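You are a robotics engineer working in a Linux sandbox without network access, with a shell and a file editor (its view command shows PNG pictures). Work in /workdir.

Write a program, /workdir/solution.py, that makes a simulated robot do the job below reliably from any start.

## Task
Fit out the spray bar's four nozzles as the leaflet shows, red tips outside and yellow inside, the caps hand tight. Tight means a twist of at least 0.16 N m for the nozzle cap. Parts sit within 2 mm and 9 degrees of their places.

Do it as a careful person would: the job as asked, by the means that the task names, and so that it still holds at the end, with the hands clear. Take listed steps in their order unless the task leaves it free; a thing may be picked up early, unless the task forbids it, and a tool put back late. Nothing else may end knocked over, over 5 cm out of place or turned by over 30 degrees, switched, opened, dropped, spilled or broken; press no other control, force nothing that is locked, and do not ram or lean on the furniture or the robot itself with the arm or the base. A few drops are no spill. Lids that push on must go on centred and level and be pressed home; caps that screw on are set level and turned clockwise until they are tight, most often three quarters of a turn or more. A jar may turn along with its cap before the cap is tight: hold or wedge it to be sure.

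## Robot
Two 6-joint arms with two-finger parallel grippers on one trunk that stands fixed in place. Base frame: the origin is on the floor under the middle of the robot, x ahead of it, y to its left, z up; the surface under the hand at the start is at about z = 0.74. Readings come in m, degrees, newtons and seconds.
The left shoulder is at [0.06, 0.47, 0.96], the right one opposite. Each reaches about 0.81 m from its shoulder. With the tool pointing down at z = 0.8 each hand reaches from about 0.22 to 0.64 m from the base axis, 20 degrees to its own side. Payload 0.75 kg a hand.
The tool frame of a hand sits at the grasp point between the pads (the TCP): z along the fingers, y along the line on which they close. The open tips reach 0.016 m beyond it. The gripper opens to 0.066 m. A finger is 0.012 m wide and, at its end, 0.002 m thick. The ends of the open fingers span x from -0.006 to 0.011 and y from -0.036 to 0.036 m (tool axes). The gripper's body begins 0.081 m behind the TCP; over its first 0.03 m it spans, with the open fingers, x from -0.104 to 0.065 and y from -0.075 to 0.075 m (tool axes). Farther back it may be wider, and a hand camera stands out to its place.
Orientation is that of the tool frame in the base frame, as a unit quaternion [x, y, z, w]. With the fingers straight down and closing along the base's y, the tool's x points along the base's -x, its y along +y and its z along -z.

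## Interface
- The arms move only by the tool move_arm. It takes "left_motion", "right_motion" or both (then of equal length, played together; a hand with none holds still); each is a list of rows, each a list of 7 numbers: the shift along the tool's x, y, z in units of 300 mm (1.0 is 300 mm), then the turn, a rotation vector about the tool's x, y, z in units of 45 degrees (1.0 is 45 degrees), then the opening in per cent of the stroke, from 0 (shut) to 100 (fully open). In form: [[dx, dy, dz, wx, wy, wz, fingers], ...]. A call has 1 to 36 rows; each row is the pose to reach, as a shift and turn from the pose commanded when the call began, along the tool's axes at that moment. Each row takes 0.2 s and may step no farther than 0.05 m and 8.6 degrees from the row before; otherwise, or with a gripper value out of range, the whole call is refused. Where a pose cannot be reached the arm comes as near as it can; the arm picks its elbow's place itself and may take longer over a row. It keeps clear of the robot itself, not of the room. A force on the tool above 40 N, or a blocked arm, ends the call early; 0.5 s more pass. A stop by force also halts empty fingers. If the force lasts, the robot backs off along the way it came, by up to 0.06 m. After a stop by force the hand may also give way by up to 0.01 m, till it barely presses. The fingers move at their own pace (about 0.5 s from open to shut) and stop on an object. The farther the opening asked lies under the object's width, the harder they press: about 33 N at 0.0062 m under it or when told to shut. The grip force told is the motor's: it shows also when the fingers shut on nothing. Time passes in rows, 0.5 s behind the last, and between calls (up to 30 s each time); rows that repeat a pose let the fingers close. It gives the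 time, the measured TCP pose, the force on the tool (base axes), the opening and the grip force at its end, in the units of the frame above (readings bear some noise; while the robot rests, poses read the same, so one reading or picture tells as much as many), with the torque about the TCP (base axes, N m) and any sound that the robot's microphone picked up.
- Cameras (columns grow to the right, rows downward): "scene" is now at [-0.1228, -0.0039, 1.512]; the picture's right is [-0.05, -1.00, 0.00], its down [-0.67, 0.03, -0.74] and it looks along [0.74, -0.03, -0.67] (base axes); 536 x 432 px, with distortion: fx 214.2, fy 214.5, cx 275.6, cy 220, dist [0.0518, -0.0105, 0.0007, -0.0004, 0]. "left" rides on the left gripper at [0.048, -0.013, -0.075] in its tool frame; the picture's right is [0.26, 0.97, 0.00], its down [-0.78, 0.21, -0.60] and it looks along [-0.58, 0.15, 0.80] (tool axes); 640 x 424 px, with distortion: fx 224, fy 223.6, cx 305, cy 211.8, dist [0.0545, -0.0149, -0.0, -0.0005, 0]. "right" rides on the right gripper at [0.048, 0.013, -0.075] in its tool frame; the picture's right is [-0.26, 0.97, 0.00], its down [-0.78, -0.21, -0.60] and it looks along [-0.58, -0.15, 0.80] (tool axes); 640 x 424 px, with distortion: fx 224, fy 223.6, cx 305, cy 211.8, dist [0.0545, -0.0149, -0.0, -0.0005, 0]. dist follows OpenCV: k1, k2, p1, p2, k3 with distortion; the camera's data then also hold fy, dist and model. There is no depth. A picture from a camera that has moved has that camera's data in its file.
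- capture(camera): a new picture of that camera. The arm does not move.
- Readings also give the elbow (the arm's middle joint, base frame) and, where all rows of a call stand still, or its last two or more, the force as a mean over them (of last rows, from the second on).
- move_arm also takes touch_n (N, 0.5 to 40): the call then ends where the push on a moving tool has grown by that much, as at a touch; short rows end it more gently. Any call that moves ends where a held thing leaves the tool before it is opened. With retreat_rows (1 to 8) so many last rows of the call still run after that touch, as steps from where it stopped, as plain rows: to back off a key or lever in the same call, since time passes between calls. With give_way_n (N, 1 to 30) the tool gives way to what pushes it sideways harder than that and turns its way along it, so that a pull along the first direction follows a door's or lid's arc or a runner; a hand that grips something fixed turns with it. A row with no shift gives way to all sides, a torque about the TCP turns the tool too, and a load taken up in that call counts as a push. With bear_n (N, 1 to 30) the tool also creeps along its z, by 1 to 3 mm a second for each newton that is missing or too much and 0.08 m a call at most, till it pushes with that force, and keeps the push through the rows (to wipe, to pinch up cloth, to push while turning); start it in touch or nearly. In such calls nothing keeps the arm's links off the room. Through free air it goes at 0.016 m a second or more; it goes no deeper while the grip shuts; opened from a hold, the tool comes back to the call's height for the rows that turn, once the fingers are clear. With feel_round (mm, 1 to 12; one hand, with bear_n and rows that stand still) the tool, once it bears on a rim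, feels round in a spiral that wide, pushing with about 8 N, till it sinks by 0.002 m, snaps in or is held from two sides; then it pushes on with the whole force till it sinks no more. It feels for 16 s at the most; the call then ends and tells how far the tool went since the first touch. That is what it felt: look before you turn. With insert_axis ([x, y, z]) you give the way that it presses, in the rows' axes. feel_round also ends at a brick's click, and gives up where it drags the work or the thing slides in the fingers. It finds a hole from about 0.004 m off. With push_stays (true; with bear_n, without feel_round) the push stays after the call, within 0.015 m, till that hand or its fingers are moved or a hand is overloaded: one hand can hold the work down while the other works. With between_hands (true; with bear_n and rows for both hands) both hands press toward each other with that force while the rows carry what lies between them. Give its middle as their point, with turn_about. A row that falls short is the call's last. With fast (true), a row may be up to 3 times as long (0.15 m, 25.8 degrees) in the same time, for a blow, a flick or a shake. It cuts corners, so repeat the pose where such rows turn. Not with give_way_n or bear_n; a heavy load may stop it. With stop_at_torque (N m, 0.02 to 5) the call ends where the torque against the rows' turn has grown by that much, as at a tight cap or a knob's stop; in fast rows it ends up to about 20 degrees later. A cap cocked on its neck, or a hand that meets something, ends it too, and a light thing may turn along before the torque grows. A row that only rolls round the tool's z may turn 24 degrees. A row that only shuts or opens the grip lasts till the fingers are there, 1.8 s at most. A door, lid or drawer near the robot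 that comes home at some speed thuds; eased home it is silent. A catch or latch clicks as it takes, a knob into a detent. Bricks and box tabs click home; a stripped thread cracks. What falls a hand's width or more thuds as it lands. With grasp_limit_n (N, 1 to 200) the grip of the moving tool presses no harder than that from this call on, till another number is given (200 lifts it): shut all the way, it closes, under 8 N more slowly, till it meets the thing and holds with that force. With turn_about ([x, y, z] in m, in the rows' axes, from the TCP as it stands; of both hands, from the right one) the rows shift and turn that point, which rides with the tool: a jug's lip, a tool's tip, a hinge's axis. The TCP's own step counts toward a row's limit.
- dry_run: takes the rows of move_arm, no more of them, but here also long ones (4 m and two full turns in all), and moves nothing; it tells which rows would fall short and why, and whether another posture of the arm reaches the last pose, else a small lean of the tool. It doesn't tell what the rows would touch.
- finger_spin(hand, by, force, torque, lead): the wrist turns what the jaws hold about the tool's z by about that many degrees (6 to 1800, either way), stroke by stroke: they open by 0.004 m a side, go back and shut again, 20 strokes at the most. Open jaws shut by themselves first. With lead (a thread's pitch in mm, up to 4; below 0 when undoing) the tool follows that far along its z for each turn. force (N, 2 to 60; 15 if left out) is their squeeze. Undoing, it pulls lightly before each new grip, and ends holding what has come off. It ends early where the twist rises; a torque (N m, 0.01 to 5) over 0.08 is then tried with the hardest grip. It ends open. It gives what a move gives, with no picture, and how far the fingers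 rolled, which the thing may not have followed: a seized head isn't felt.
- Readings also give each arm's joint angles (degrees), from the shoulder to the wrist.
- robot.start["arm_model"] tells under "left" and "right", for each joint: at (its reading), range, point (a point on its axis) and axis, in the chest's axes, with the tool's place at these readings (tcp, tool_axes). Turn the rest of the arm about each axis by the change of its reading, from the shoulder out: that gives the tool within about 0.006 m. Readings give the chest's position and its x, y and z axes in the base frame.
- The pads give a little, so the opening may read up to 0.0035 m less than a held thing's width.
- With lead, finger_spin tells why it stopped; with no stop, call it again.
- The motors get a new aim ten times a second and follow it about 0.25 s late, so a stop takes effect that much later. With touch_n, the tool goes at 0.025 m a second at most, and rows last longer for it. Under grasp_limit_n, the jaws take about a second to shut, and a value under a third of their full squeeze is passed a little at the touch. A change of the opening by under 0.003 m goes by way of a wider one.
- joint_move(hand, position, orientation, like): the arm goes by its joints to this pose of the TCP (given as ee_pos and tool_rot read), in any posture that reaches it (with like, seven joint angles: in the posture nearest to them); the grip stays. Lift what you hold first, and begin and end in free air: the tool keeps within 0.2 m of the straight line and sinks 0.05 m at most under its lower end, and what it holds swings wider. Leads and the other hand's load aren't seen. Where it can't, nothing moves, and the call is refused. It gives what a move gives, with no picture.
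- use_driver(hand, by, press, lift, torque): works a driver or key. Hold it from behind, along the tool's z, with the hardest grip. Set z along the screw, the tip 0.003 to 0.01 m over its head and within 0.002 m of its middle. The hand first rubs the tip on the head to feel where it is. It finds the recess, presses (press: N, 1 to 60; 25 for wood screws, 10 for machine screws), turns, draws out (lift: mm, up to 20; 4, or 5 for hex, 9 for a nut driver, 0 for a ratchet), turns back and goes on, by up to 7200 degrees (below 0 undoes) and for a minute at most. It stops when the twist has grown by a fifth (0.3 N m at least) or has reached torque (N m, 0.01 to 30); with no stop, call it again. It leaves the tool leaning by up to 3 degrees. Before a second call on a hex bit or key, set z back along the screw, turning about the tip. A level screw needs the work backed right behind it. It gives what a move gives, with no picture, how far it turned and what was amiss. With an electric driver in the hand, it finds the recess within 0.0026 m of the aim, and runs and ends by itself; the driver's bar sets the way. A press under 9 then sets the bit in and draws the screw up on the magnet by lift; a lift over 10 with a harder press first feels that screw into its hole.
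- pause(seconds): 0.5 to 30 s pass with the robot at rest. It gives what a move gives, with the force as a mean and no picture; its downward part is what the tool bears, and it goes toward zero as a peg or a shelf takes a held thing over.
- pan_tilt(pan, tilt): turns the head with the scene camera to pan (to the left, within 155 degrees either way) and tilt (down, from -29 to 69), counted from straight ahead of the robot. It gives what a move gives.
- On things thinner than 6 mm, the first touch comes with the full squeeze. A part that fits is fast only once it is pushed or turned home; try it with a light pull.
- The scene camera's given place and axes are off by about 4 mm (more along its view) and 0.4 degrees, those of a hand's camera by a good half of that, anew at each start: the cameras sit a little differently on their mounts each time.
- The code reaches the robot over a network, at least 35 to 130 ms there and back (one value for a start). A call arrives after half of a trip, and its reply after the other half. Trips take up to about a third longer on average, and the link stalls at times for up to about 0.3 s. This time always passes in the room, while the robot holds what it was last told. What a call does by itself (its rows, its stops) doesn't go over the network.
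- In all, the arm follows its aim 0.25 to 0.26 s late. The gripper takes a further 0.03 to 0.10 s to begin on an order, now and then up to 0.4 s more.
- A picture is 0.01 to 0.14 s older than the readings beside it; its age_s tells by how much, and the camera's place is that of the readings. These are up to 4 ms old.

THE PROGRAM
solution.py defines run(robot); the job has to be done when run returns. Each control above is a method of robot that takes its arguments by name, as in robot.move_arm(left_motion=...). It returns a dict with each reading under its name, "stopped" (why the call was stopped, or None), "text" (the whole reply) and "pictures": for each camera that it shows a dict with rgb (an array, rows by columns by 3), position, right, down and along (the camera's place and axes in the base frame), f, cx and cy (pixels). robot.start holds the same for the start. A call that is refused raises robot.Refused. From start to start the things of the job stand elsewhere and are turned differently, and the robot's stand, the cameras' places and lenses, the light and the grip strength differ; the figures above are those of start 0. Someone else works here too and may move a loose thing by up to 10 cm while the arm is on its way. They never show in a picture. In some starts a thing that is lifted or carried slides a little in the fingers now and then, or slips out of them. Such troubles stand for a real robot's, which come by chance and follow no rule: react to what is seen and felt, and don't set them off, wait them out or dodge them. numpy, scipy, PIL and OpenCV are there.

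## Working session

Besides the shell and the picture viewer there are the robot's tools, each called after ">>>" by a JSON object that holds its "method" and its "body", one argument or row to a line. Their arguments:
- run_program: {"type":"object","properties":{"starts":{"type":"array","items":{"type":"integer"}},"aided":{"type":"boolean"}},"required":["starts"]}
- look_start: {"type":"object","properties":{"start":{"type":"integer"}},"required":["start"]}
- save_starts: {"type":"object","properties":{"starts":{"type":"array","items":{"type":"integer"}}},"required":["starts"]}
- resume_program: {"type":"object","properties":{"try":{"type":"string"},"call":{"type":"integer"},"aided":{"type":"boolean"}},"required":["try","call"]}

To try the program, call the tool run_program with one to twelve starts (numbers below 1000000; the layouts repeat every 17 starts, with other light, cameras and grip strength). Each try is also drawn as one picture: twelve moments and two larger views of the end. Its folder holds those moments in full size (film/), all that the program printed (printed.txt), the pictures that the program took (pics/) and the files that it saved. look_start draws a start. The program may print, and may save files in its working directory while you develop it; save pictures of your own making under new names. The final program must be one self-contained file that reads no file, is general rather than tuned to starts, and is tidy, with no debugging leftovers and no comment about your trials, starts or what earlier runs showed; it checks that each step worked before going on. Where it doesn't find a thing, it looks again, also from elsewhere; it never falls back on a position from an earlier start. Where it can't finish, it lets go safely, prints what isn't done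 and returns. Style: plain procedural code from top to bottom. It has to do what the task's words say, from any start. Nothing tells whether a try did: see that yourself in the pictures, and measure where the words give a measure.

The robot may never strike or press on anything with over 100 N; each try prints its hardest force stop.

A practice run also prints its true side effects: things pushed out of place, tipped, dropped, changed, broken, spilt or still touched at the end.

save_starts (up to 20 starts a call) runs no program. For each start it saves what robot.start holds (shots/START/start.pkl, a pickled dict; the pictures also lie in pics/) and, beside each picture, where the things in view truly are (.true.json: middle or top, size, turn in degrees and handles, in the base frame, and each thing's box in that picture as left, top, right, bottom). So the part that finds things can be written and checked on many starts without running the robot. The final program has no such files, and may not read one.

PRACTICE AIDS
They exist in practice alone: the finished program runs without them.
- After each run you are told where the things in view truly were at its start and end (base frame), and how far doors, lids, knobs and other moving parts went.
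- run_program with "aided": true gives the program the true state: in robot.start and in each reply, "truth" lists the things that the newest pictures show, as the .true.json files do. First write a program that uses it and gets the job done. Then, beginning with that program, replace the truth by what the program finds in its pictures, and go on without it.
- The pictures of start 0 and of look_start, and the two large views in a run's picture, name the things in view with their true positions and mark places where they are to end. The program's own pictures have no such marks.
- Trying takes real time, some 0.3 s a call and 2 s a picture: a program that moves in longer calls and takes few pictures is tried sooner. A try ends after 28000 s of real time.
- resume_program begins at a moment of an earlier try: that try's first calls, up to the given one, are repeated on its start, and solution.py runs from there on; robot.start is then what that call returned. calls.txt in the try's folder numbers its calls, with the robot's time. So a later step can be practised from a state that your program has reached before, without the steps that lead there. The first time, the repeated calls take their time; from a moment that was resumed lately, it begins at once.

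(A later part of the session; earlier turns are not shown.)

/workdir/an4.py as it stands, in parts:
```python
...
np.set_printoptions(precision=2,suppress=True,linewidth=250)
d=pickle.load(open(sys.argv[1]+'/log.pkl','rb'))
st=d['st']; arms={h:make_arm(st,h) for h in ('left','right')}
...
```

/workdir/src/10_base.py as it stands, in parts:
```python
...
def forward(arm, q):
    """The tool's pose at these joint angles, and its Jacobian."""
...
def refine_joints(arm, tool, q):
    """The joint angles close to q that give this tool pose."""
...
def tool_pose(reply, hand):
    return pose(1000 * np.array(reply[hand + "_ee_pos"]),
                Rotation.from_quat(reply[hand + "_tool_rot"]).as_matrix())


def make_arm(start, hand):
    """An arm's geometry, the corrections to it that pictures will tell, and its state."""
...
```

```bash
cd /workdir && cat kin.py e4.py; cat geo1.py; cat geo2.py
```

```text
import numpy as np
from scipy.spatial.transform import Rotation as Rot
J=[0,1,3,4,5,6]
def make_arm(st,h):
    m=st['arm_model'][h]; c=np.array(st['chest position']); A=np.array(st['chest axes']).T
    ax=np.array(m['axis'])[J]@A.T; ax/=np.linalg.norm(ax,axis=1)[:,None]
    u,_,vt=np.linalg.svd(A@np.array(m['tool_axes']).T)
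    T=np.eye(4); T[:3,:3]=u@vt; T[:3,3]=A@m['tcp']+c
    return dict(at=np.radians(m['at'])[J],lim=np.radians(m['range'])[J],pt=np.array(m['point'])[J]@A.T+c,ax=ax,T0=T)
def rod(a,t):
    K=np.array([[0,-a[2],a[1]],[a[2],0,-a[0]],[-a[1],a[0],0]])
    return np.eye(3)+np.sin(t)*K+(1-np.cos(t))*K@K
def fk(arm,q,jac=False):
    T=np.eye(4); P=[];W=[]
    for a,p,d in zip(arm['ax'],arm['pt'],q-arm['at']):
        P.append(T[:3,:3]@p+T[:3,3]); W.append(T[:3,:3]@a)
        S=np.eye(4); S[:3,:3]=rod(a,d); S[:3,3]=p-S[:3,:3]@p
        T=T@S
    T=T@arm['T0']
    if jac:
        P=np.array(P);W=np.array(W)
        return T,np.vstack([np.cross(W,T[:3,3]-P).T,W.T]),P
    return T
def ik(arm,T,q):
    q=q.copy()
    for i in range(60):
        F,Jm,_=fk(arm,q,True)
        e=np.r_[T[:3,3]-F[:3,3],0.2*Rot.from_matrix(T[:3,:3]@F[:3,:3].T).as_rotvec()]
        if np.linalg.norm(e)<1e-6: return q,True
        Jm[3:]*=0.2
        dq=np.linalg.solve(Jm.T@Jm+1e-6*np.eye(6),Jm.T@e)
        q=np.clip(q+dq*min(1,0.4/np.abs(dq).max()),arm['lim'][:,0],arm['lim'][:,1])
    return q,False
def pose(p,R):
    T=np.eye(4);T[:3,:3]=R;T[:3,3]=p;return T
def read_pose(r,h): return pose(r[h+'_ee_pos'],Rot.from_quat(r[h+'_tool_rot']).as_matrix())
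def ori(yaw=0,lean=0,roll=0):
    return Rot.from_euler('ZY',[yaw,-lean],degrees=True).as_matrix()@np.diag([-1.,1,-1])@Rot.from_euler('z',roll,degrees=True).as_matrix()
import pickle,time,os
def run(robot):
    st = robot.start
    np.set_printoptions(precision=2,suppress=True,linewidth=170)
    arms={h:make_arm(st,h) for h in ('left','right')}
    cmd={h:read_pose(st,h) for h in arms}
    log=[]
    def path(h,Ts,g=100,tag='',**kw):
        rows=[]
        for T in Ts:
            D=np.linalg.inv(cmd[h])@T
            rows.append([float(x) for x in np.r_[D[:3,3]/0.3,Rot.from_matrix(D[:3,:3]).as_rotvec(degrees=True)/45,g]])
        r=robot.move_arm(**{h+'_motion':rows},**kw)
        cmd[h]=Ts[-1].copy()
        log.append(dict(h=h,cmd=cmd[h].copy(),r=r,tag=tag))
        if r['stopped']: print(tag,r['stopped'])
        return r
    def go(h,T,g=100,tag='',n=1,**kw):
        D=np.linalg.inv(cmd[h])@T
        d=D[:3,3]; w=Rot.from_matrix(D[:3,:3]).as_rotvec()
        n=int(max(n,np.ceil(np.linalg.norm(d)/0.04),np.ceil(np.linalg.norm(w)/0.14)))
        return path(h,[cmd[h]@pose(d*k/n,Rot.from_rotvec(w*k/n).as_matrix()) for k in range(1,n+1)],g,tag,**kw)
    def sh(T,d):
        T=T.copy(); T[:3,3]+=np.array(d)/1e3; return T
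    h='left'
    go('right',pose([0.3,-0.35,1.0],ori()))
    go(h,pose([0.45,0.2,0.95],ori(-25,15,80)))
    T=pose([0.52,0.08,0.87],ori(-25,30,180)); go(h,T,tag='a')
    W=pose([0,0,0],Rot.from_euler('z',-2,degrees=True).as_matrix())
    for k in list(range(1,10))+list(range(8,-3,-1)): go(h,sh(T,[0.2*k,0.2*k,0]),tag='tang')
    T=cmd[h]
    for k in list(range(1,13))+list(range(11,-6,-1)): U=sh(T,[0.2*k,0.2*k,0]); path(h,[U@W,U],tag='tangw')
    T=cmd[h]
    for k in list(range(1,13))+list(range(11,-6,-1)): U=sh(T,[0.35*k,-0.35*k,0]); path(h,[U@W,U],tag='rad')
    q0,_=ik(arms[h],cmd[h],np.radians(log[-1]['r'][h+'_joint angles'])[J])
    for k in list(range(1,11))+list(range(9,-6,-1)): U=fk(arms[h],q0+np.radians([0,0,0,0,0.12*k,0])); path(h,[U@W,U],tag='q5')
    pickle.dump(dict(st=st,log=log),open('log.pkl','wb'))
from dev import *
E=pickle.load(open('geo_views.pkl','rb'))[:-3]
st=pickle.load(open('shots/0/start.pkl','rb')); arms={h:make_arm(st,h) for h in HANDS}
FING=np.array([(4.6,0,0),(-4.6,0,0),(-36,9.4,-71),(15,8,-75),(5.5,36,-37),(20,50,-60),(-36,70,-75),(20,70,-75)])
V=[]
for e in E:
    C=e['C'].copy(); C[:3,3]*=1000; h=e['h']; a=arms[h]
    v=dict(rgb=e['pic']['rgb'],lens=lens_of(e['pic']),camera=C,q=e['q'],hand=h); v['log']=log_colours(v)
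    free=np.zeros((424,640),np.uint8); free[3:-3,3:-3]=1; w=e['r'][h+'_grip_width']*1000
    for s in(-1,1):
        P=(FING+[0,w/2,0])*[1,s,1]+[5.5,0,12.8]
        hull=cv2.convexHull(project(v['lens'],apply(inverse(a['camera']),P)).astype(np.int32)); cv2.fillConvexPoly(free,hull,0); cv2.polylines(free,[hull],True,0,16)
    v['free']=free; V.append(v)
G=dict(bx=75,n1=45,n2=135,top=55,ro=10.3,ri=8.1,blk=14,blkh=32,fx0=49,fx1=101,fy=162,fh=8,fxi=60.5,tee=12,teex=12,tee0=4,tee1=28,rx=-15,ry=75,rdy=55,rh=11,rr=5.3,pz=16,pr=8,sx0=55,sx1=95,sy=156,sz=9,sr=3,hx=150,hy=320,stop=128,px=0,py=0)
def build(g):
    g=type('G',(),g); P=[box(-g.hx,g.hx,-g.hy,g.hy,-14,0,'green',10.)]
    sp=lambda *a:box(*a,spacing=3.07)
    P+=[box(g.fx0,g.fxi,-g.fy,g.fy,0,g.fh,'dark',3.0*g.fy/162)]
    for s in(-1,1):
        P+=[sp(g.fx0,g.fx1,*sorted((s*150,s*g.fy)),0,g.fh,'dark'),sp(90,g.fx1,*sorted((s*g.stop,s*150)),0,g.fh,'dark')]
        P+=[ring(g.sr,g.sz,'bright',pose((x,s*g.sy,0))) for x in(g.sx0,g.sx1)]
    for y in(-g.n2,-g.n1,g.n1,g.n2):
        P+=[sp(g.bx-g.blk,g.bx+g.blk,y-g.blk,y+g.blk,0,g.blkh,'dark'),cylinder(g.ro,g.top-16,g.top,'dark',pose((g.bx,y,0))),cylinder(12,30,38,None,pose((g.bx,y,0))),ring(g.ri,g.top,'dark',pose((g.bx,y,0)))]
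    P+=[sp(g.bx-g.teex,g.bx+g.teex,-g.tee,g.tee,g.tee0,g.tee1,'yellow'),cylinder(8,-135,135,None,pose((75,0,16),turn(X,90))),box(80,120,-10,10,6,26,None)]
    P+=[ring(g.rr,g.rh,'dark',pose((g.rx,g.ry+k*g.rdy,0))) for k in range(4)]
    return shape(*P)
B=pose((455,110,754))
G.update(ro=10.5,ri=8,blkh=30,fx0=48.5,fx1=101.5,fh=9,tee=10,teex=10,tee0=6,tee1=26,rx=-15,rdy=58,sx0=54.5,sx1=95.5,sz=10,stop=130,fxi=60.5)
M=build(G); x=np.zeros(18)
for reach in [30,15,8,5,3,3]:
    for v in V: v['camera']=true_camera(arms[v['hand']],v['q'])
    ms=[match_edges(v,M,B,reach) for v in V]; A=[]
    for v,m in zip(V,ms):
        a=arms[v['hand']]; T,Jm=forward(a,v['q']+a['offsets']); r=np.zeros((len(m['offset']),18)); k=9*(v['hand']=='right')
        r[:,k:k+6]=-twist_rows(m,T[:3,3])@Jm; r[:,k+6:k+9]=-m['slope']@T[:3,:3]; A.append(r)
        if reach>10: m['clear']*=M['tone'][m['chosen']]=='green'
    o=np.concatenate([m['offset'] for m in ms]); c=np.concatenate([m['clear'] for m in ms])
    x+=robust_step(np.vstack(A),o,c,x,([.03]*6+[2]*3)*2,reach/3)
    for k,h in enumerate(HANDS): arms[h]['offsets']=x[9*k:9*k+6]; arms[h]['mount']=x[9*k+6:9*k+9]
    print(reach,np.median(np.abs(o[c>0.5])),x*([57.3]*6+[1]*3+[57.3]*6+[1]*3))
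for v in V: v['camera']=true_camera(arms[v['hand']],v['q'])
B=B; keys=[k for k in G if k not in('pz','pr','hy','px','py')]; x=np.zeros(len(keys)+6*len(V)+1); K=len(keys)
for it,reach in enumerate([5,4,3,3,2,2,2,2]):
    M=build(G); D=[]
    for k in keys:
        for eps in(1e-3,-1e-3):
            r=build({**G,k:G[k]+eps})['rows']
            if r.shape==M['rows'].shape: D.append((r[:,0]-M['rows'][:,0])/eps); break
    D=np.array(D); ms=[match_edges(v,M,B,reach) for v in V]; A=[]
    for i,(v,m) in enumerate(zip(V,ms)):
        a=np.zeros((len(m['offset']),len(x))); a[:,:K]=np.einsum('knc,nc->nk',D[:,m['chosen']],m['slope']); a[:,K+6*i:K+6*i+6]=-twist_rows(m,v['camera'][:3,3]); a[:,-1]=M['tone'][m['chosen']]=='dark'; A.append(a)
    x[-1]=0
    o=np.concatenate([m['offset'] for m in ms]); c=np.concatenate([m['clear'] for m in ms])
    s=robust_step(np.vstack(A),o,c,x,np.r_[[3 if it>0 else .01]*K,[1,1,1,.003,.003,.003]*len(V),1],reach/3); x+=s
    for k,d in zip(keys,s): G[k]+=d
    for i,v in enumerate(V): d=s[K+6*i:K+6*i+6]; v['camera']=pose(v['camera'][:3,3]+d[:3],rotation(d[3:])@v['camera'][:3,:3])
    print(reach,len(o),np.median(np.abs(o[c>0.5])),x[-1])
print({k:round(float(v),2) for k,v in G.items()})
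for v in V: del v['log']
pickle.dump(V,open('geo_fit.pkl','wb'))
tile([draw(V[i],[ms[i]],2,c) for i,c in((53,(20,0,320,150)),(55,(240,100,320,190)),(58,(60,0,320,190)),(48,(180,150,320,190)))],2)
from dev import *
V=[];off={}
def add(key,p,w,a):
    V.append(dict(key=key,rgb=p['rgb'],smooth=cv2.GaussianBlur(p['rgb'],(0,0),.7),lens=lens_of(p),camera=a['camera'],free=np.ones((424,640),np.uint8),w=w)); off[key]=np.array([3.5,0,15])
for s in range(17):
    st=pickle.load(open(f'shots/{s}/start.pkl','rb'))
    for h in HANDS:
        a=make_arm(st,h); add((s,h),st['pictures'][h],a['width'],a)
        if s==0 and h=='left':
            for e in pickle.load(open('geo_views.pkl','rb'))[48:51]*3: add((s,h),e['pic'],e['r']['left_grip_width']*1000,a)
g=np.array([4.6,0,-17.5,4,5,24,0.])
def build(g,w):
    P=[]
    for s in(-1,1):
        f=lambda p:(np.array(p)+[0,w/2+g[6],0])*[1,s,1]
        A,B=f((g[0],0,g[1])),f((-g[0],0,-g[1]))
        for a,b,o,n in((A,B,Z,8),(B,f((g[2],g[3],-30)),-s*Y,20),(A,f((g[4],g[5],-25)),Z,20)):
            P.append({'rows':np.array([(p,unit(b-a),o,Z,-Z) for p in np.linspace(a,b,n+2)[1:-1]]),'tone':'dark'})
    return shape(*P)
keys=list(off); K=len(g)
for it,reach in enumerate([10,7,5,3,2,2,2]):
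    A=[];ms=[]
    for v in V:
        M=build(g,v['w']); m=match_edges(v,M,pose(off[v['key']]),reach); ms.append(m)
        D=np.array([(build(g+1e-3*e,v['w'])['rows'][:,0]-M['rows'][:,0])/1e-3 for e in np.eye(K)])
        a=np.zeros((len(m['offset']),K+3*len(keys))); a[:,:K]=np.einsum('knc,nc->nk',D[:,m['chosen']],m['slope']); i=K+3*keys.index(v['key']); a[:,i:i+3]=m['slope']; A.append(a)
    o=np.concatenate([m['offset'] for m in ms]); c=np.concatenate([m['clear'] for m in ms])
    s=robust_step(np.vstack(A),o,c,np.zeros(K+3*len(keys)),[1]*K+[3]*3*len(keys),reach/3); g=g+s[:K]
    for i,k in enumerate(keys): off[k]=off[k]+s[K+3*i:K+3*i+3]
    print(reach,np.median(np.abs(o[c>.5])),g)
O=np.array(list(off.values())); print(O[::2].mean(0),O[1::2].mean(0),O.std(0),O[:2]); print([round(agreement(m).mean(),2) for m in ms])
```

```bash
cd /workdir && cat e3.py; cat mont.py; cat list.py; python3 list.py | head -40; ls runs runs/005_start0 | head -40
```

```text
import pickle,time,os
def run(robot):
    st = robot.start
    np.set_printoptions(precision=2,suppress=True,linewidth=170)
    arms={h:make_arm(st,h) for h in ('left','right')}
    cmd={h:read_pose(st,h) for h in arms}
    log=[]
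    def path(h,Ts,g=100,tag='',**kw):
        rows=[]
        for T in Ts:
            D=np.linalg.inv(cmd[h])@T
            rows.append([float(x) for x in np.r_[D[:3,3]/0.3,Rot.from_matrix(D[:3,:3]).as_rotvec(degrees=True)/45,g]])
        r=robot.move_arm(**{h+'_motion':rows},**kw)
        cmd[h]=Ts[-1].copy()
        log.append(dict(h=h,cmd=cmd[h].copy(),r=r,tag=tag))
        if r['stopped']: print(tag,r['stopped'])
        return r
    def go(h,T,g=100,tag='',n=1,**kw):
        D=np.linalg.inv(cmd[h])@T
        d=D[:3,3]; w=Rot.from_matrix(D[:3,:3]).as_rotvec()
        n=int(max(n,np.ceil(np.linalg.norm(d)/0.04),np.ceil(np.linalg.norm(w)/0.14)))
        return path(h,[cmd[h]@pose(d*k/n,Rot.from_rotvec(w*k/n).as_matrix()) for k in range(1,n+1)],g,tag,**kw)
    def cap(h):
        r=robot.capture(camera=h); log.append(dict(log[-1],h=h,pic=r['pictures'][h]))
    def sh(T,d):
        T=T.copy(); T[:3,3]+=np.array(d)/1e3; return T
    h='left'
    go('right',pose([0.3,-0.35,1.0],ori()))
    T=pose([0.52,0.08,0.87],ori(-40,30)); go(h,T,tag='a')
    for k in range(5): go(h,T,tag='zero')
    for k in range(3): log.append(dict(h=h,cmd=T,r=robot.pause(seconds=1),tag='pause'))
    for k in range(3): go(h,T,n=5,tag='zero5')
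    for k in range(3): go(h,T,g=90-10*k,tag='grip')
    for k in range(6): go(h,sh(T,[0,0.01*(k+1),0]),tag='tiny')
    for k in range(8): go(h,sh(T,[0,0,-2*(k+1)]),tag='down')
    for k in range(8): go(h,sh(T,[0,0,-16-2*(k+1)]),tag='touch',touch_n=20)
    for k in range(6): go(h,sh(T,[0,0,-32-2*(k+1)]),tag='down4',n=4)
    q0,_=ik(arms[h],T,arms[h]['at']); go(h,T)
    for k in range(6):
        path(h,[fk(arms[h],q0+np.radians([.5,1.2,1.2,.8,.8,.8])*a*(-1)**k) for a in [1,1,-.85,-.85,.7,.7,-.55,-.55,.4,.4,-.25,-.25,0]],tag='dither')
    for k in range(6):
        path(h,[sh(T,[0,0,z]) for z in [10,20,15,10,5,2,0]],tag='updown')
    go(h,pose([0.38,0.05,0.85],ori(-15,0)))
    for g in [100,70,47,23,0]:
        go(h,cmd[h],g,n=4,tag='fing'); cap(h)
    for p,o in [([0.56,0.24,0.86],ori(-25,0)),([0.565,0.24,0.845],ori(-25,0,60)),([0.55,0.24,0.84],ori(-25,10,160)),([0.545,0.24,0.835],ori(-25,25,160)),([0.545,0.24,0.835],ori(-25,30)),([0.545,0.15,0.835],ori(-30,30)),([0.545,0.07,0.835],ori(-35,30)),([0.545,0.15,0.84],ori(-30,20,160))]:
        go(h,sh(cmd[h],[0,0,20]))
        if abs(Rot.from_matrix(cmd[h][:3,:3].T@o).magnitude())>2: go(h,pose(cmd[h][:3,3],ori(-25,15,80)))
        go(h,pose(p,o)); cap(h)
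    go(h,pose([0.4,0.1,0.95],ori(-25,0,80)))
    go(h,pose([0.42,0.08,0.85],ori(0,0)))
    go('right',pose([0.42,-0.15,0.93],ori(90,35))); cap('right')
    go(h,pose([0.42,0.08,0.85],ori(0,0,90))); cap('right')
    go(h,pose([0.42,0.08,0.85],ori(0,0,90)),g=20,n=4); cap('right')
    pickle.dump(dict(st=st,log=log),open('log.pkl','wb'))
import cv2,sys,numpy as np
# usage: mont.py out scale cols rot files...
out,scale,cols,rot=sys.argv[1],float(sys.argv[2]),int(sys.argv[3]),int(sys.argv[4])
ims=[]
for f in sys.argv[5:]:
    crop=None
    if ':' in f:
        f,c=f.split(':'); crop=[int(x) for x in c.split(',')]
    im=cv2.imread(f)
    if crop: im=im[crop[1]:crop[3],crop[0]:crop[2]]
    if rot: im=cv2.rotate(im,cv2.ROTATE_180)
    im=cv2.resize(im,None,fx=scale,fy=scale,interpolation=cv2.INTER_CUBIC if scale>1 else cv2.INTER_AREA)
    cv2.putText(im,f.split('/')[-1][:-4],(3,12),0,0.4,(0,255,0),1)
    ims.append(im)
h=max(i.shape[0] for i in ims); w=max(i.shape[1] for i in ims)
rows=(len(ims)+cols-1)//cols
M=np.zeros((rows*h,cols*w,3),np.uint8)
for k,i in enumerate(ims): M[k//cols*h:k//cols*h+i.shape[0],k%cols*w:k%cols*w+i.shape[1]]=i
cv2.imwrite(out,M)
import json,sys
for s in range(17):
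    th={}
    for c in ['scene','left','right']:
        for t in json.load(open(f'shots/{s}/pics/000_{c}.true.json'))['things']:
            th[(t['name'],tuple(t['centre']))]=t
    print('START',s,len(th))
    for k in sorted(th):
        t=th[k]
        print('   ',t['name'],t['centre'],t['size'] if s==0 else '',t['yaw'],'tilt',t['tilt'],t['foot_top_z'],{a:b for a,b in t.items() if a not in('name','centre','size','yaw','tilt','foot_top_z','box')} or '')
START 0 16
    blue spray tip [0.44, -0.134, 0.761] [0.015, 0.015, 0.015] -90.0 tilt 0 [0.754, 0.769] 
    nozzle cap [0.356, -0.239, 0.749] [0.031, 0.031, 0.018] 157.0 tilt 0 [0.74, 0.758] 
    nozzle cap [0.374, 0.235, 0.763] [0.031, 0.031, 0.018] 128.0 tilt 0 [0.754, 0.772] 
    nozzle cap [0.494, -0.171, 0.763] [0.031, 0.031, 0.018] 151.0 tilt 0 [0.754, 0.772] 
    nozzle cap [0.494, -0.106, 0.763] [0.031, 0.031, 0.018] 25.0 tilt 0 [0.754, 0.772] 
    nozzle strainer [0.285, 0.319, 0.752] [0.015, 0.015, 0.024] 78.0 tilt 0 [0.74, 0.764] 
    nozzle strainer [0.329, 0.267, 0.766] [0.015, 0.015, 0.024] -161.0 tilt 0 [0.754, 0.778] 
    nozzle strainer [0.416, 0.444, 0.752] [0.015, 0.015, 0.024] -18.0 tilt 0 [0.74, 0.764] 
    nozzle strainer [0.42, 0.11, 0.766] [0.015, 0.015, 0.024] 74.0 tilt 0 [0.754, 0.778] 
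    red spray tip [0.397, -0.113, 0.761] [0.015, 0.015, 0.015] -97.0 tilt 0 [0.754, 0.769] 
    red spray tip [0.49, 0.13, 0.761] [0.015, 0.015, 0.015] 161.0 tilt 0 [0.754, 0.769] 
    swirl core [0.458, 0.193, 0.758] [0.015, 0.015, 0.008] 150.0 tilt 0 [0.754, 0.762] 
    swirl core [0.49, 0.435, 0.747] [0.015, 0.015, 0.008] -2.0 tilt 90 [0.737, 0.758] 
    swirl core [0.494, 0.381, 0.758] [0.015, 0.015, 0.008] 179.0 tilt 0 [0.754, 0.762] 
    yellow spray tip [0.297, -0.193, 0.748] [0.015, 0.015, 0.015] 110.0 tilt 0 [0.74, 0.755] 
    yellow spray tip [0.325, -0.128, 0.761] [0.015, 0.015, 0.015] -101.0 tilt 0 [0.754, 0.769] 
START 1 16
    blue spray tip [0.44, -0.1, 0.761]  -90.0 tilt 0 [0.754, 0.769] 
    nozzle cap [0.294, -0.14, 0.757]  40.0 tilt 37 [0.736, 0.777] 
    nozzle cap [0.377, -0.131, 0.763]  100.0 tilt 0 [0.754, 0.772] 
    nozzle cap [0.386, -0.059, 0.763]  132.0 tilt 0 [0.754, 0.772] 
    nozzle cap [0.507, -0.382, 0.749]  143.0 tilt 0 [0.74, 0.758] 
    nozzle strainer [0.31, 0.162, 0.766]  49.0 tilt 0 [0.754, 0.778] 
    nozzle strainer [0.365, 0.049, 0.766]  -90.0 tilt 0 [0.754, 0.778] 
    nozzle strainer [0.479, 0.015, 0.766]  -99.0 tilt 0 [0.754, 0.778] 
    red spray tip [0.34, -0.02, 0.761]  -149.0 tilt 0 [0.754, 0.769] 
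    red spray tip [0.398, -0.276, 0.761]  -86.0 tilt 0 [0.754, 0.769] 
    swirl core [0.314, 0.021, 0.758]  7.0 tilt 0 [0.754, 0.762] 
    swirl core [0.366, -0.222, 0.758]  -47.0 tilt 0 [0.754, 0.762] 
    swirl core [0.414, 0.238, 0.758]  -151.0 tilt 0 [0.754, 0.762] 
    swirl core [0.445, -0.152, 0.758]  135.0 tilt 0 [0.754, 0.762] 
    yellow spray tip [0.324, -0.344, 0.761]  -37.0 tilt 0 [0.754, 0.769] 
    yellow spray tip [0.483, 0.076, 0.761]  2.0 tilt 0 [0.754, 0.769] 
START 2 16
    blue spray tip [0.49, -0.05, 0.761]  -90.0 tilt 0 [0.754, 0.769] 
    nozzle cap [0.49, -0.358, 0.749]  54.0 tilt 0 [0.74, 0.758] 
    nozzle cap [0.534, -0.108, 0.763]  104.0 tilt 0 [0.754, 0.772] 
    nozzle cap [0.545, -0.244, 0.763]  168.0 tilt 0 [0.754, 0.772] 
    nozzle cap [0.546, -0.333, 0.749]  -96.0 tilt 0 [0.74, 0.758] 
runs:
002_start1
003_start0
005_start0
005_start3
005_start4
006_start0
007_start0
008_start0

runs/005_start0:
calls.txt
film
film.png
log.pkl
pics
printed.txt
sfm.pkl
solution.pyTraceback (most recent call last):
  File "/workdir/list.py", line 10, in <module>
    print('   ',t['name'],t['centre'],t['size'] if s==0 else '',t['yaw'],'tilt',t['tilt'],t['foot_top_z'],{a:b for a,b in t.items() if a not in('name','centre','size','yaw','tilt','foot_top_z','box')} or '')
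    ~~~~~^^^^^^^^^^^^^^^^^^^^^^^^^^^^^^^^^^^^^^^^^^^^^^^^^^^^^^^^^^^^^^^^^^^^^^^^^^^^^^^^^^^^^^^^^^^^^^^^^^^^^^^^^^^^^^^^^^^^^^^^^^^^^^^^^^^^^^^^^^^^^^^^^^^^^^^^^^^^^^^^^^^^^^^^^^^^^^^^^^^^^^^^^^^^^^^^^^^^^^
BrokenPipeError: [Errno 32] Broken pipe
```

View /workdir/start0/pics/000_scene.png

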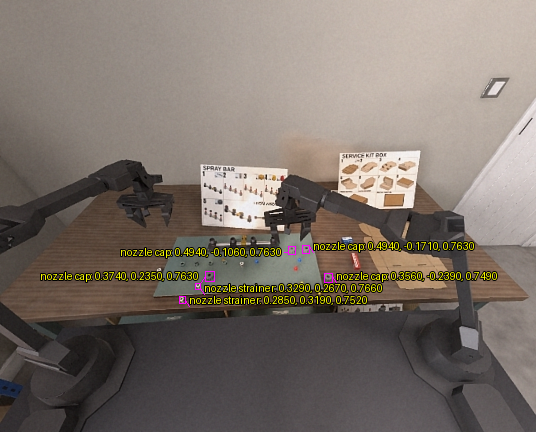

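```bash
cd /workdir && ls runs/006_start0/pics | head -40; ls runs/005_start0/pics | grep png | tr '\n' ' '; python3 - <<'E'
import pickle
st=pickle.load(open('shots/0/start.pkl','rb'))
print(st['arm_model']['left']); print(st.keys())
E
```

```text
000_left.json
000_left.png
000_right.json
000_right.png
000_scene.json
000_scene.png
074_left.json
074_left.png
076_left.json
076_left.png
078_left.json
078_left.png
081_left.json
081_left.png
083_left.json
083_left.png
086_left.json
086_left.png
090_left.json
090_left.png
094_left.json
094_left.png
097_left.json
097_left.png
102_left.json
102_left.png
105_left.json
105_left.png
109_left.json
109_left.png
114_left.json
114_left.png
119_right.json
119_right.png
121_right.json
121_right.png
124_right.json
124_right.png
000_left.png 000_right.png 000_scene.png 003_scene.png 005_left.png 007_left.png 010_left.png 012_left.png 015_left.png 017_left.png 019_left.png 022_left.png 024_left.png 026_left.png 028_left.png 031_left.png 033_left.png 036_left.png 038_left.png 040_left.png 043_left.png 045_left.png 047_left.png 050_left.png 052_left.png 054_left.png 057_left.png 059_left.png 093_right.png 095_right.png 097_right.png 100_right.png 102_right.png 104_right.png 107_right.png 109_right.png 111_right.png 114_right.png 116_right.png 119_right.png 121_right.png 123_right.png 126_right.png 128_right.png 130_right.png 133_right.png 135_right.png 137_right.png 140_right.png 142_right.png 144_right.png 147_right.png {'at': [15.12, 5.38, 0.0, 92.84, -0.06, 82.57, 15.05], 'range': [[-175.0, 175.0], [-104.0, 70.0], [0.0, 0.0], [2.0, 178.0], [-175.0, 175.0], [-105.0, 126.0], [-175.0, 175.0]], 'point': [[0.06, 0.47, -0.0481], [0.06, 0.47, 0.0], [0.06, 0.47, 0.0], [0.1444, 0.4472, 0.2931], [0.3355, 0.3956, 0.2645], [0.431, 0.3697, 0.2502], [0.4297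, 0.3702, 0.1455]], 'axis': [[0.0, 0.0, -1.0], [0.2608, 0.9654, 0.0], [0.0, 0.0, 0.0], [0.2608, 0.9654, 0.0], [-0.9555, 0.2582, 0.143], [0.261, 0.9653, 0.001], [0.0131, -0.0046, 0.9999]], 'slides': [False, False, False, False, False, False, False], 'tcp': [0.4285, 0.3707, 0.0505], 'tool_axes': [[-0.9999, 0.0006, 0.0123], [0.0007, 1.0, 0.0046], [-0.0123, 0.0046, -0.9999]]}
dict_keys(['stopped', 'text', 'time', 'left_ee_pos', 'left_tool_rot', 'left_wrist_force', 'left_ft_torque', 'left_grip_width', 'left_grasp_force', 'left_joint angles', 'left_elbow', 'right_ee_pos', 'right_tool_rot', 'right_wrist_force', 'right_ft_torque', 'right_grip_width', 'right_grasp_force', 'right_joint angles', 'right_elbow', 'chest position', 'chest axes', 'head pan, tilt', 'pictures', 'arm_model'])
```

```bash
cd /workdir && P=runs/006_start0/pics; python3 mont.py v/a.png 1 2 0 $P/097_left.png $P/114_left.png $P/119_right.png $P/124_right.png
```

```text
(no output)
```

View /workdir/v/a.png

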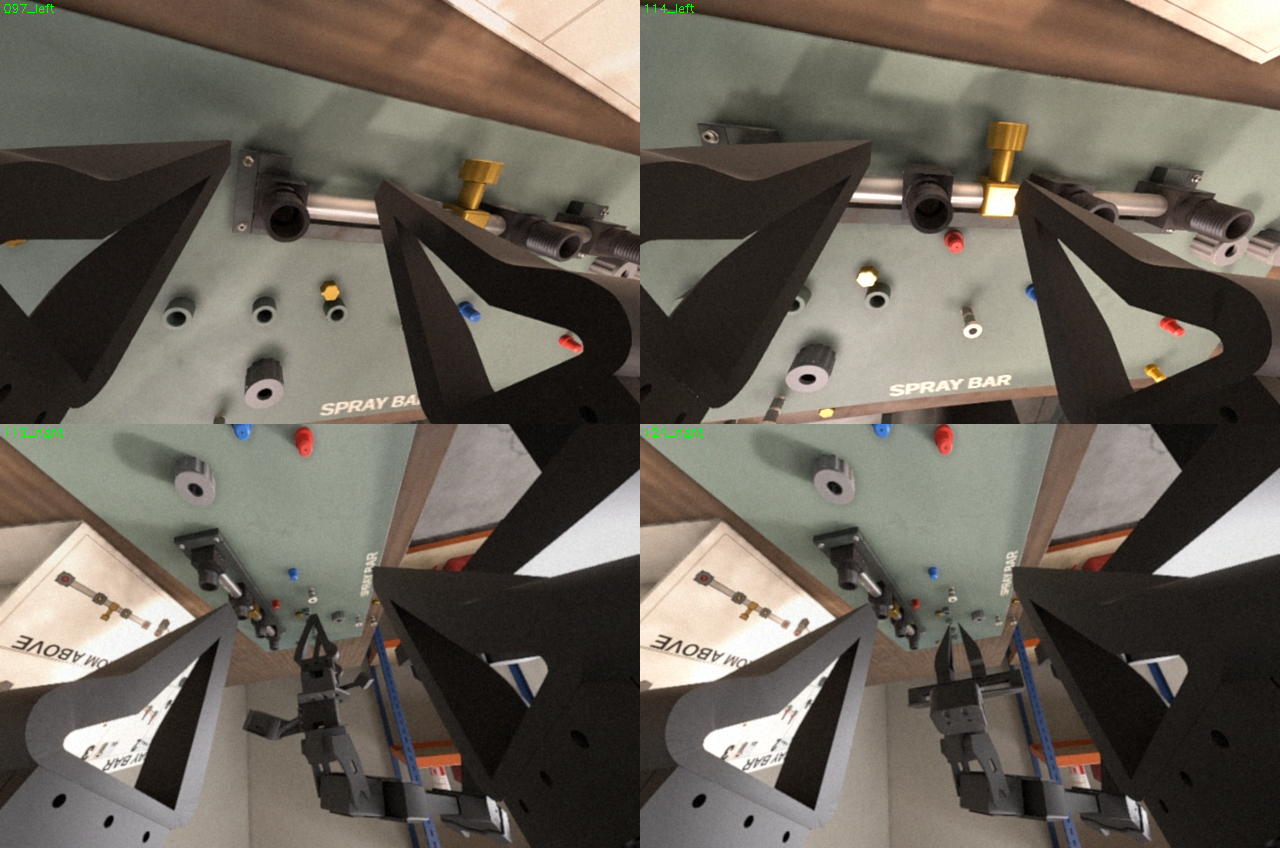

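```bash
cd /workdir && cat > an5.py <<'E'
from dev import *
for f in ['runs/005_start0','runs/005_start3','runs/005_start4']:
    D=pickle.load(open(f+'/log.pkl','rb')); st=D['st']
    for h in HANDS:
        a=make_arm(st,h); prev=a['at']; rows=[]
        for e in D['log']:
            if e.get('h')!=h or 'cmd' not in e: continue
            r=e['r']; rq=np.radians(r[h+'_joint angles'])[JOINTS]; q=refine_joints(a,tool_pose(r,h),rq)
            C=e['cmd'].copy(); C[:3,3]*=1000; qa=refine_joints(a,C,q)
            if np.abs(q-prev).max()>1e-3: rows.append(np.degrees(np.r_[qa-q,q-prev,q,q-rq]))
            prev=q
        R=np.array(rows)
        print(f,h,len(R),'q-rq',np.abs(R[:,18:]).max(0))
        for s in (1,-1):
            print('  ',s,[ '%.2f~%.2f'%(np.median(R[s*R[:,6+j]>2,j]),np.subtract(*np.percentile(R[s*R[:,6+j]>2,j],[75,25]))) for j in range(6)])
print(r[h+'_joint angles'],r[h+'_ee_pos'],r[h+'_tool_rot'],r[h+'_wrist_force'],r[h+'_ft_torque'],r[h+'_grip_width']); print(r['text'])
for h in HANDS:
    T,J=forward(make_arm(st,h),np.zeros(6)); print(T,J[3:])
E
python3 an5.py
```

```text
runs/005_start0 left 52 q-rq [0.09 0.1  0.16 0.34 0.19 0.34]
   1 ['0.08~0.29', '0.30~0.15', '0.49~0.10', '0.63~0.46', '0.10~0.22', '0.28~0.56']
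   -1 ['-0.04~0.18', '-0.86~0.53', '-0.49~0.32', '0.22~0.40', '-0.32~0.18', '-0.37~0.23']
runs/005_start0 right 26 q-rq [0.08 0.07 0.14 0.28 0.14 0.32]
   1 ['0.02~0.15', '0.70~0.20', '0.08~0.38', '-0.48~0.40', '0.28~0.57', '0.30~0.29']
   -1 ['0.12~0.33', '-0.63~0.65', '-0.70~0.43', '-0.61~0.73', '-0.04~0.54', '-0.04~0.58']
runs/005_start3 left 52 q-rq [0.08 0.1  0.17 0.2  0.2  0.27]
   1 ['0.03~0.12', '0.52~0.36', '0.39~0.45', '-0.15~0.24', '0.07~0.51', '0.44~0.38']
   -1 ['0.14~0.22', '-0.73~0.58', '-0.46~0.38', '-0.53~0.31', '-0.32~0.63', '-0.00~0.24']
runs/005_start3 right 26 q-rq [0.08 0.08 0.13 0.57 0.15 0.51]
   1 ['0.00~0.08', '0.37~0.23', '0.32~0.23', '-0.15~0.53', '0.29~0.40', '0.31~0.26']
   -1 ['-0.06~0.17', '-0.79~0.51', '-0.42~0.33', '-0.40~0.84', '-0.27~0.24', '-0.13~0.35']
runs/005_start4 left 52 q-rq [0.11 0.12 0.25 0.27 0.21 0.31]
   1 ['0.11~0.18', '0.43~0.59', '0.31~0.63', '0.03~0.28', '0.30~0.60', '0.50~0.65']
   -1 ['0.10~0.30', '-0.95~0.64', '-0.31~1.10', '-0.53~0.49', '-0.08~0.54', '-0.00~0.26']
runs/005_start4 right 26 q-rq [0.08 0.18 0.23 0.16 0.22 0.23]
   1 ['0.06~0.33', '0.54~0.30', '0.22~0.56', '-0.13~0.41', '0.48~0.58', '0.46~0.42']
   -1 ['0.02~0.29', '-0.90~0.48', '-0.57~0.30', '-0.51~0.51', '-0.10~0.54', '-0.26~0.19']
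[4.5, -20.5, 0.0, 122.7, 1.2, 77.5, 4.3] [0.3039, -0.4466, 0.999] [0.001, 1.0, 0.011, 0.003] [4.6, 0.2, 1.0] [0.07, -0.12, 0.01] 0.0659
time: 137.5
left_ee_pos: [0.2989, 0.4501, 1.0006]
left_tool_rot: [-0.001, 1.0, -0.007, -0.002]
left_wrist_force: [-0.6, -0.1, -0.4]
left_ft_torque: [0.01, 0.05, -0.01]
left_grip_width: 0.0659
left_grasp_force: 0.1
left_joint angles: [4.1, -21.2, 0.0, 122.9, 0.9, 78.5, 4.0]
left_elbow: [0.0072, 0.4741, 1.2609]
right_ee_pos: [0.3039, -0.4466, 0.999]
right_tool_rot: [0.001, 1.0, 0.011, 0.003]
right_wrist_force: [4.6, 0.2, 1.0]
right_ft_torque: [0.07, -0.12, 0.01]
right_grip_width: 0.0659
right_grasp_force: 0.1
right_joint angles: [4.5, -20.5, 0.0, 122.7, 1.2, 77.5, 4.3]
right_elbow: [0.0111, -0.4742, 1.262]
right joints allow a turn about the tool's z of: [170.0, -180.0]
chest position: [0.0, 0.0001, 0.9598]
chest axes: [[1.0, 0.0, 0.0], [0.0, 1.0, 0.0], [0.0, 0.0, 1.0]]
head pan, tilt: [9.6, 59.0]
[[   1.      0.     -0.    119.35]
 [  -0.      1.      0.    470.17]
 [   0.     -0.      1.   1759.51]
 [   0.      0.      0.      1.  ]] [[ 0. -0. -0.  0. -0.  0.]
 [ 0.  1.  1. -0.  1. -0.]
 [-1.  0.  0. -1. -0. -1.]]
[[   1.     -0.     -0.    119.76]
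 [   0.      1.      0.   -469.82]
 [   0.     -0.      1.   1759.55]
 [   0.      0.      0.      1.  ]] [[ 0. -0. -0. -0. -0. -0.]
 [ 0.  1.  1.  0.  1.  0.]
 [ 1.  0. -0.  1.  0.  1.]]
```

```bash
cd /workdir && cat runs/006_start0/pics/097_left.json; cat geo0.py | head -30; cat e2.py | tail -22; ls v
```

```text
{"position": [0.563, 0.2654, 0.9113], "right": [0.1255, -0.9659, 0.2261], "down": [-0.9592, -0.0598, 0.2765], "along": [-0.2536, -0.2516, -0.9341], "f": 224.0, "cx": 305.0, "cy": 211.8, "fy": 223.6, "dist": [0.0545, -0.0149, -0.0, -0.0005, 0], "model": "radial", "age_s": 0.028}import pickle,numpy as np,cv2
from kin import *
from sfm import campose,Kof
from scipy.optimize import least_squares
np.set_printoptions(precision=2,suppress=True,linewidth=170)
f='runs/005_start0'
d=pickle.load(open(f+'/log.pkl','rb')); st=d['st']; arms={h:make_arm(st,h) for h in ('left','right')}
E=[e for e in d['log'] if 'pic' in e]
E2=[e for e in pickle.load(open('runs/006_start0/log.pkl','rb'))['log'] if 'pic' in e]
C,X,cnt,_=pickle.load(open(f+'/sfm.pkl','rb'))
M={h:np.linalg.inv(arms[h]['T0'])@campose(st['pictures'][h]) for h in arms}
for e in E+E2:
    h=e['h']; e['q'],_=ik(arms[h],campose(e['pic'])@np.linalg.inv(M[h]),np.radians(e['r'][h+'_joint angles'])[J])
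def cam(x,e):
    a=x[7:].reshape(2,-1)[int(e['h']=='right')]
    return fk(arms[e['h']],e['q']+np.radians(a[:6]))@pose(a[6:9]/1e3,np.eye(3))@M[e['h']]
def G(x,i):
    G=C[i].copy(); G[:3,3]=(G[:3,3]-[.4,0,.9])*(1+x[6]/100); return pose(x[:3]/1e3+[.4,0,.9],Rot.from_rotvec(x[3:6],degrees=True).as_matrix())@G
def res(x):
    out=[]
    for i in range(len(E)):
        if cnt[i]<50: continue
        T=cam(x,E[i]);g=G(x,i)
        out.append(np.r_[(g[:3,3]-T[:3,3])*1e3,3*Rot.from_matrix(g[:3,:3]@T[:3,:3].T).as_rotvec(degrees=True)])
    return np.r_[np.ravel(out),x*0.1]
x=least_squares(res,np.zeros(25),max_nfev=5).x; print(x)
for e in E+E2: e['C']=cam(x,e)
pickle.dump(E+E2,open('geo_views.pkl','wb'))
def rect(e,z,x0,x1,y0,y1,s):
    xs=np.arange(x1,x0,-s); ys=np.arange(y1,y0,-s)
    def cap(h):
        r=robot.capture(camera=h); log[-1]['pic']=r['pictures'][h]
    side={'left':1,'right':-1}
    for h in arms: go(h,pose([0.3,0.45*side[h],1.0],ori()))
    robot.capture(camera='scene')
    for h in arms:
        s=side[h]; k=0
        while k<24:
            p=np.array([rng.uniform(0.28,0.56),s*rng.uniform(0.0,0.35),rng.uniform(0.86,1.0)])
            az=np.degrees(np.arctan2(p[1]-0.47*s,p[0]-0.06))
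            T=pose(p,ori(az+rng.uniform(-40,40),rng.uniform(-15,35),rng.uniform(-50,50)))
            q,ok=ik(arms[h],T,arms[h]['at'])
            if not ok or np.degrees(q[2])<25: continue
            go(h,T,tag='pic'); cap(h); k+=1
        if h=='left':
            p=np.array([0.52,0.08,0.87]); T=pose(p,ori(-40,30))
            q0,ok=ik(arms[h],T,arms[h]['at']); go(h,T,tag='fr0')
            for v in [.2,.4,.6,.8,1,1.5,2,3,4,3.8,3.6,3.4,3.2,3,2.5,2,1.5,1,0.5,0,-.1,-.2,-.3,-.4,-.5]:
                go(h,fk(arms[h],q0+np.radians(v)*np.array([1,-1,1,1,-1,1])),tag='fr')
        go(h,pose([0.3,0.45*s,1.0],ori()))
    pickle.dump(dict(st=st,log=log),open('log.pkl','wb'))
    print(time.time())
a.png
b.png
l0.png
l1.png
l2.png
l3.png
l4.png
l5.png
l6.png
l7.png
r0.png
r1.png
r10.png
r11.png
r12.png
r13.png
r14.png
r15.png
r16.png
r2.png
r3.png
r4.png
r5.png
r6.png
r7.png
r8.png
r9.png
s0.png
s1.png
s10.png
s11.png
s12.png
s13.png
s14.png
s15.png
s16.png
s2.png
s3.png
s4.png
s5.png
s6.png
s7.png
s8.png
s9.png
```

```bash
cd /workdir && python3 mont.py v/a.png 1.2 2 0 runs/005_start0/pics/003_scene.png runs/005_start3/pics/003_scene.png
```

```text
(no output)
```

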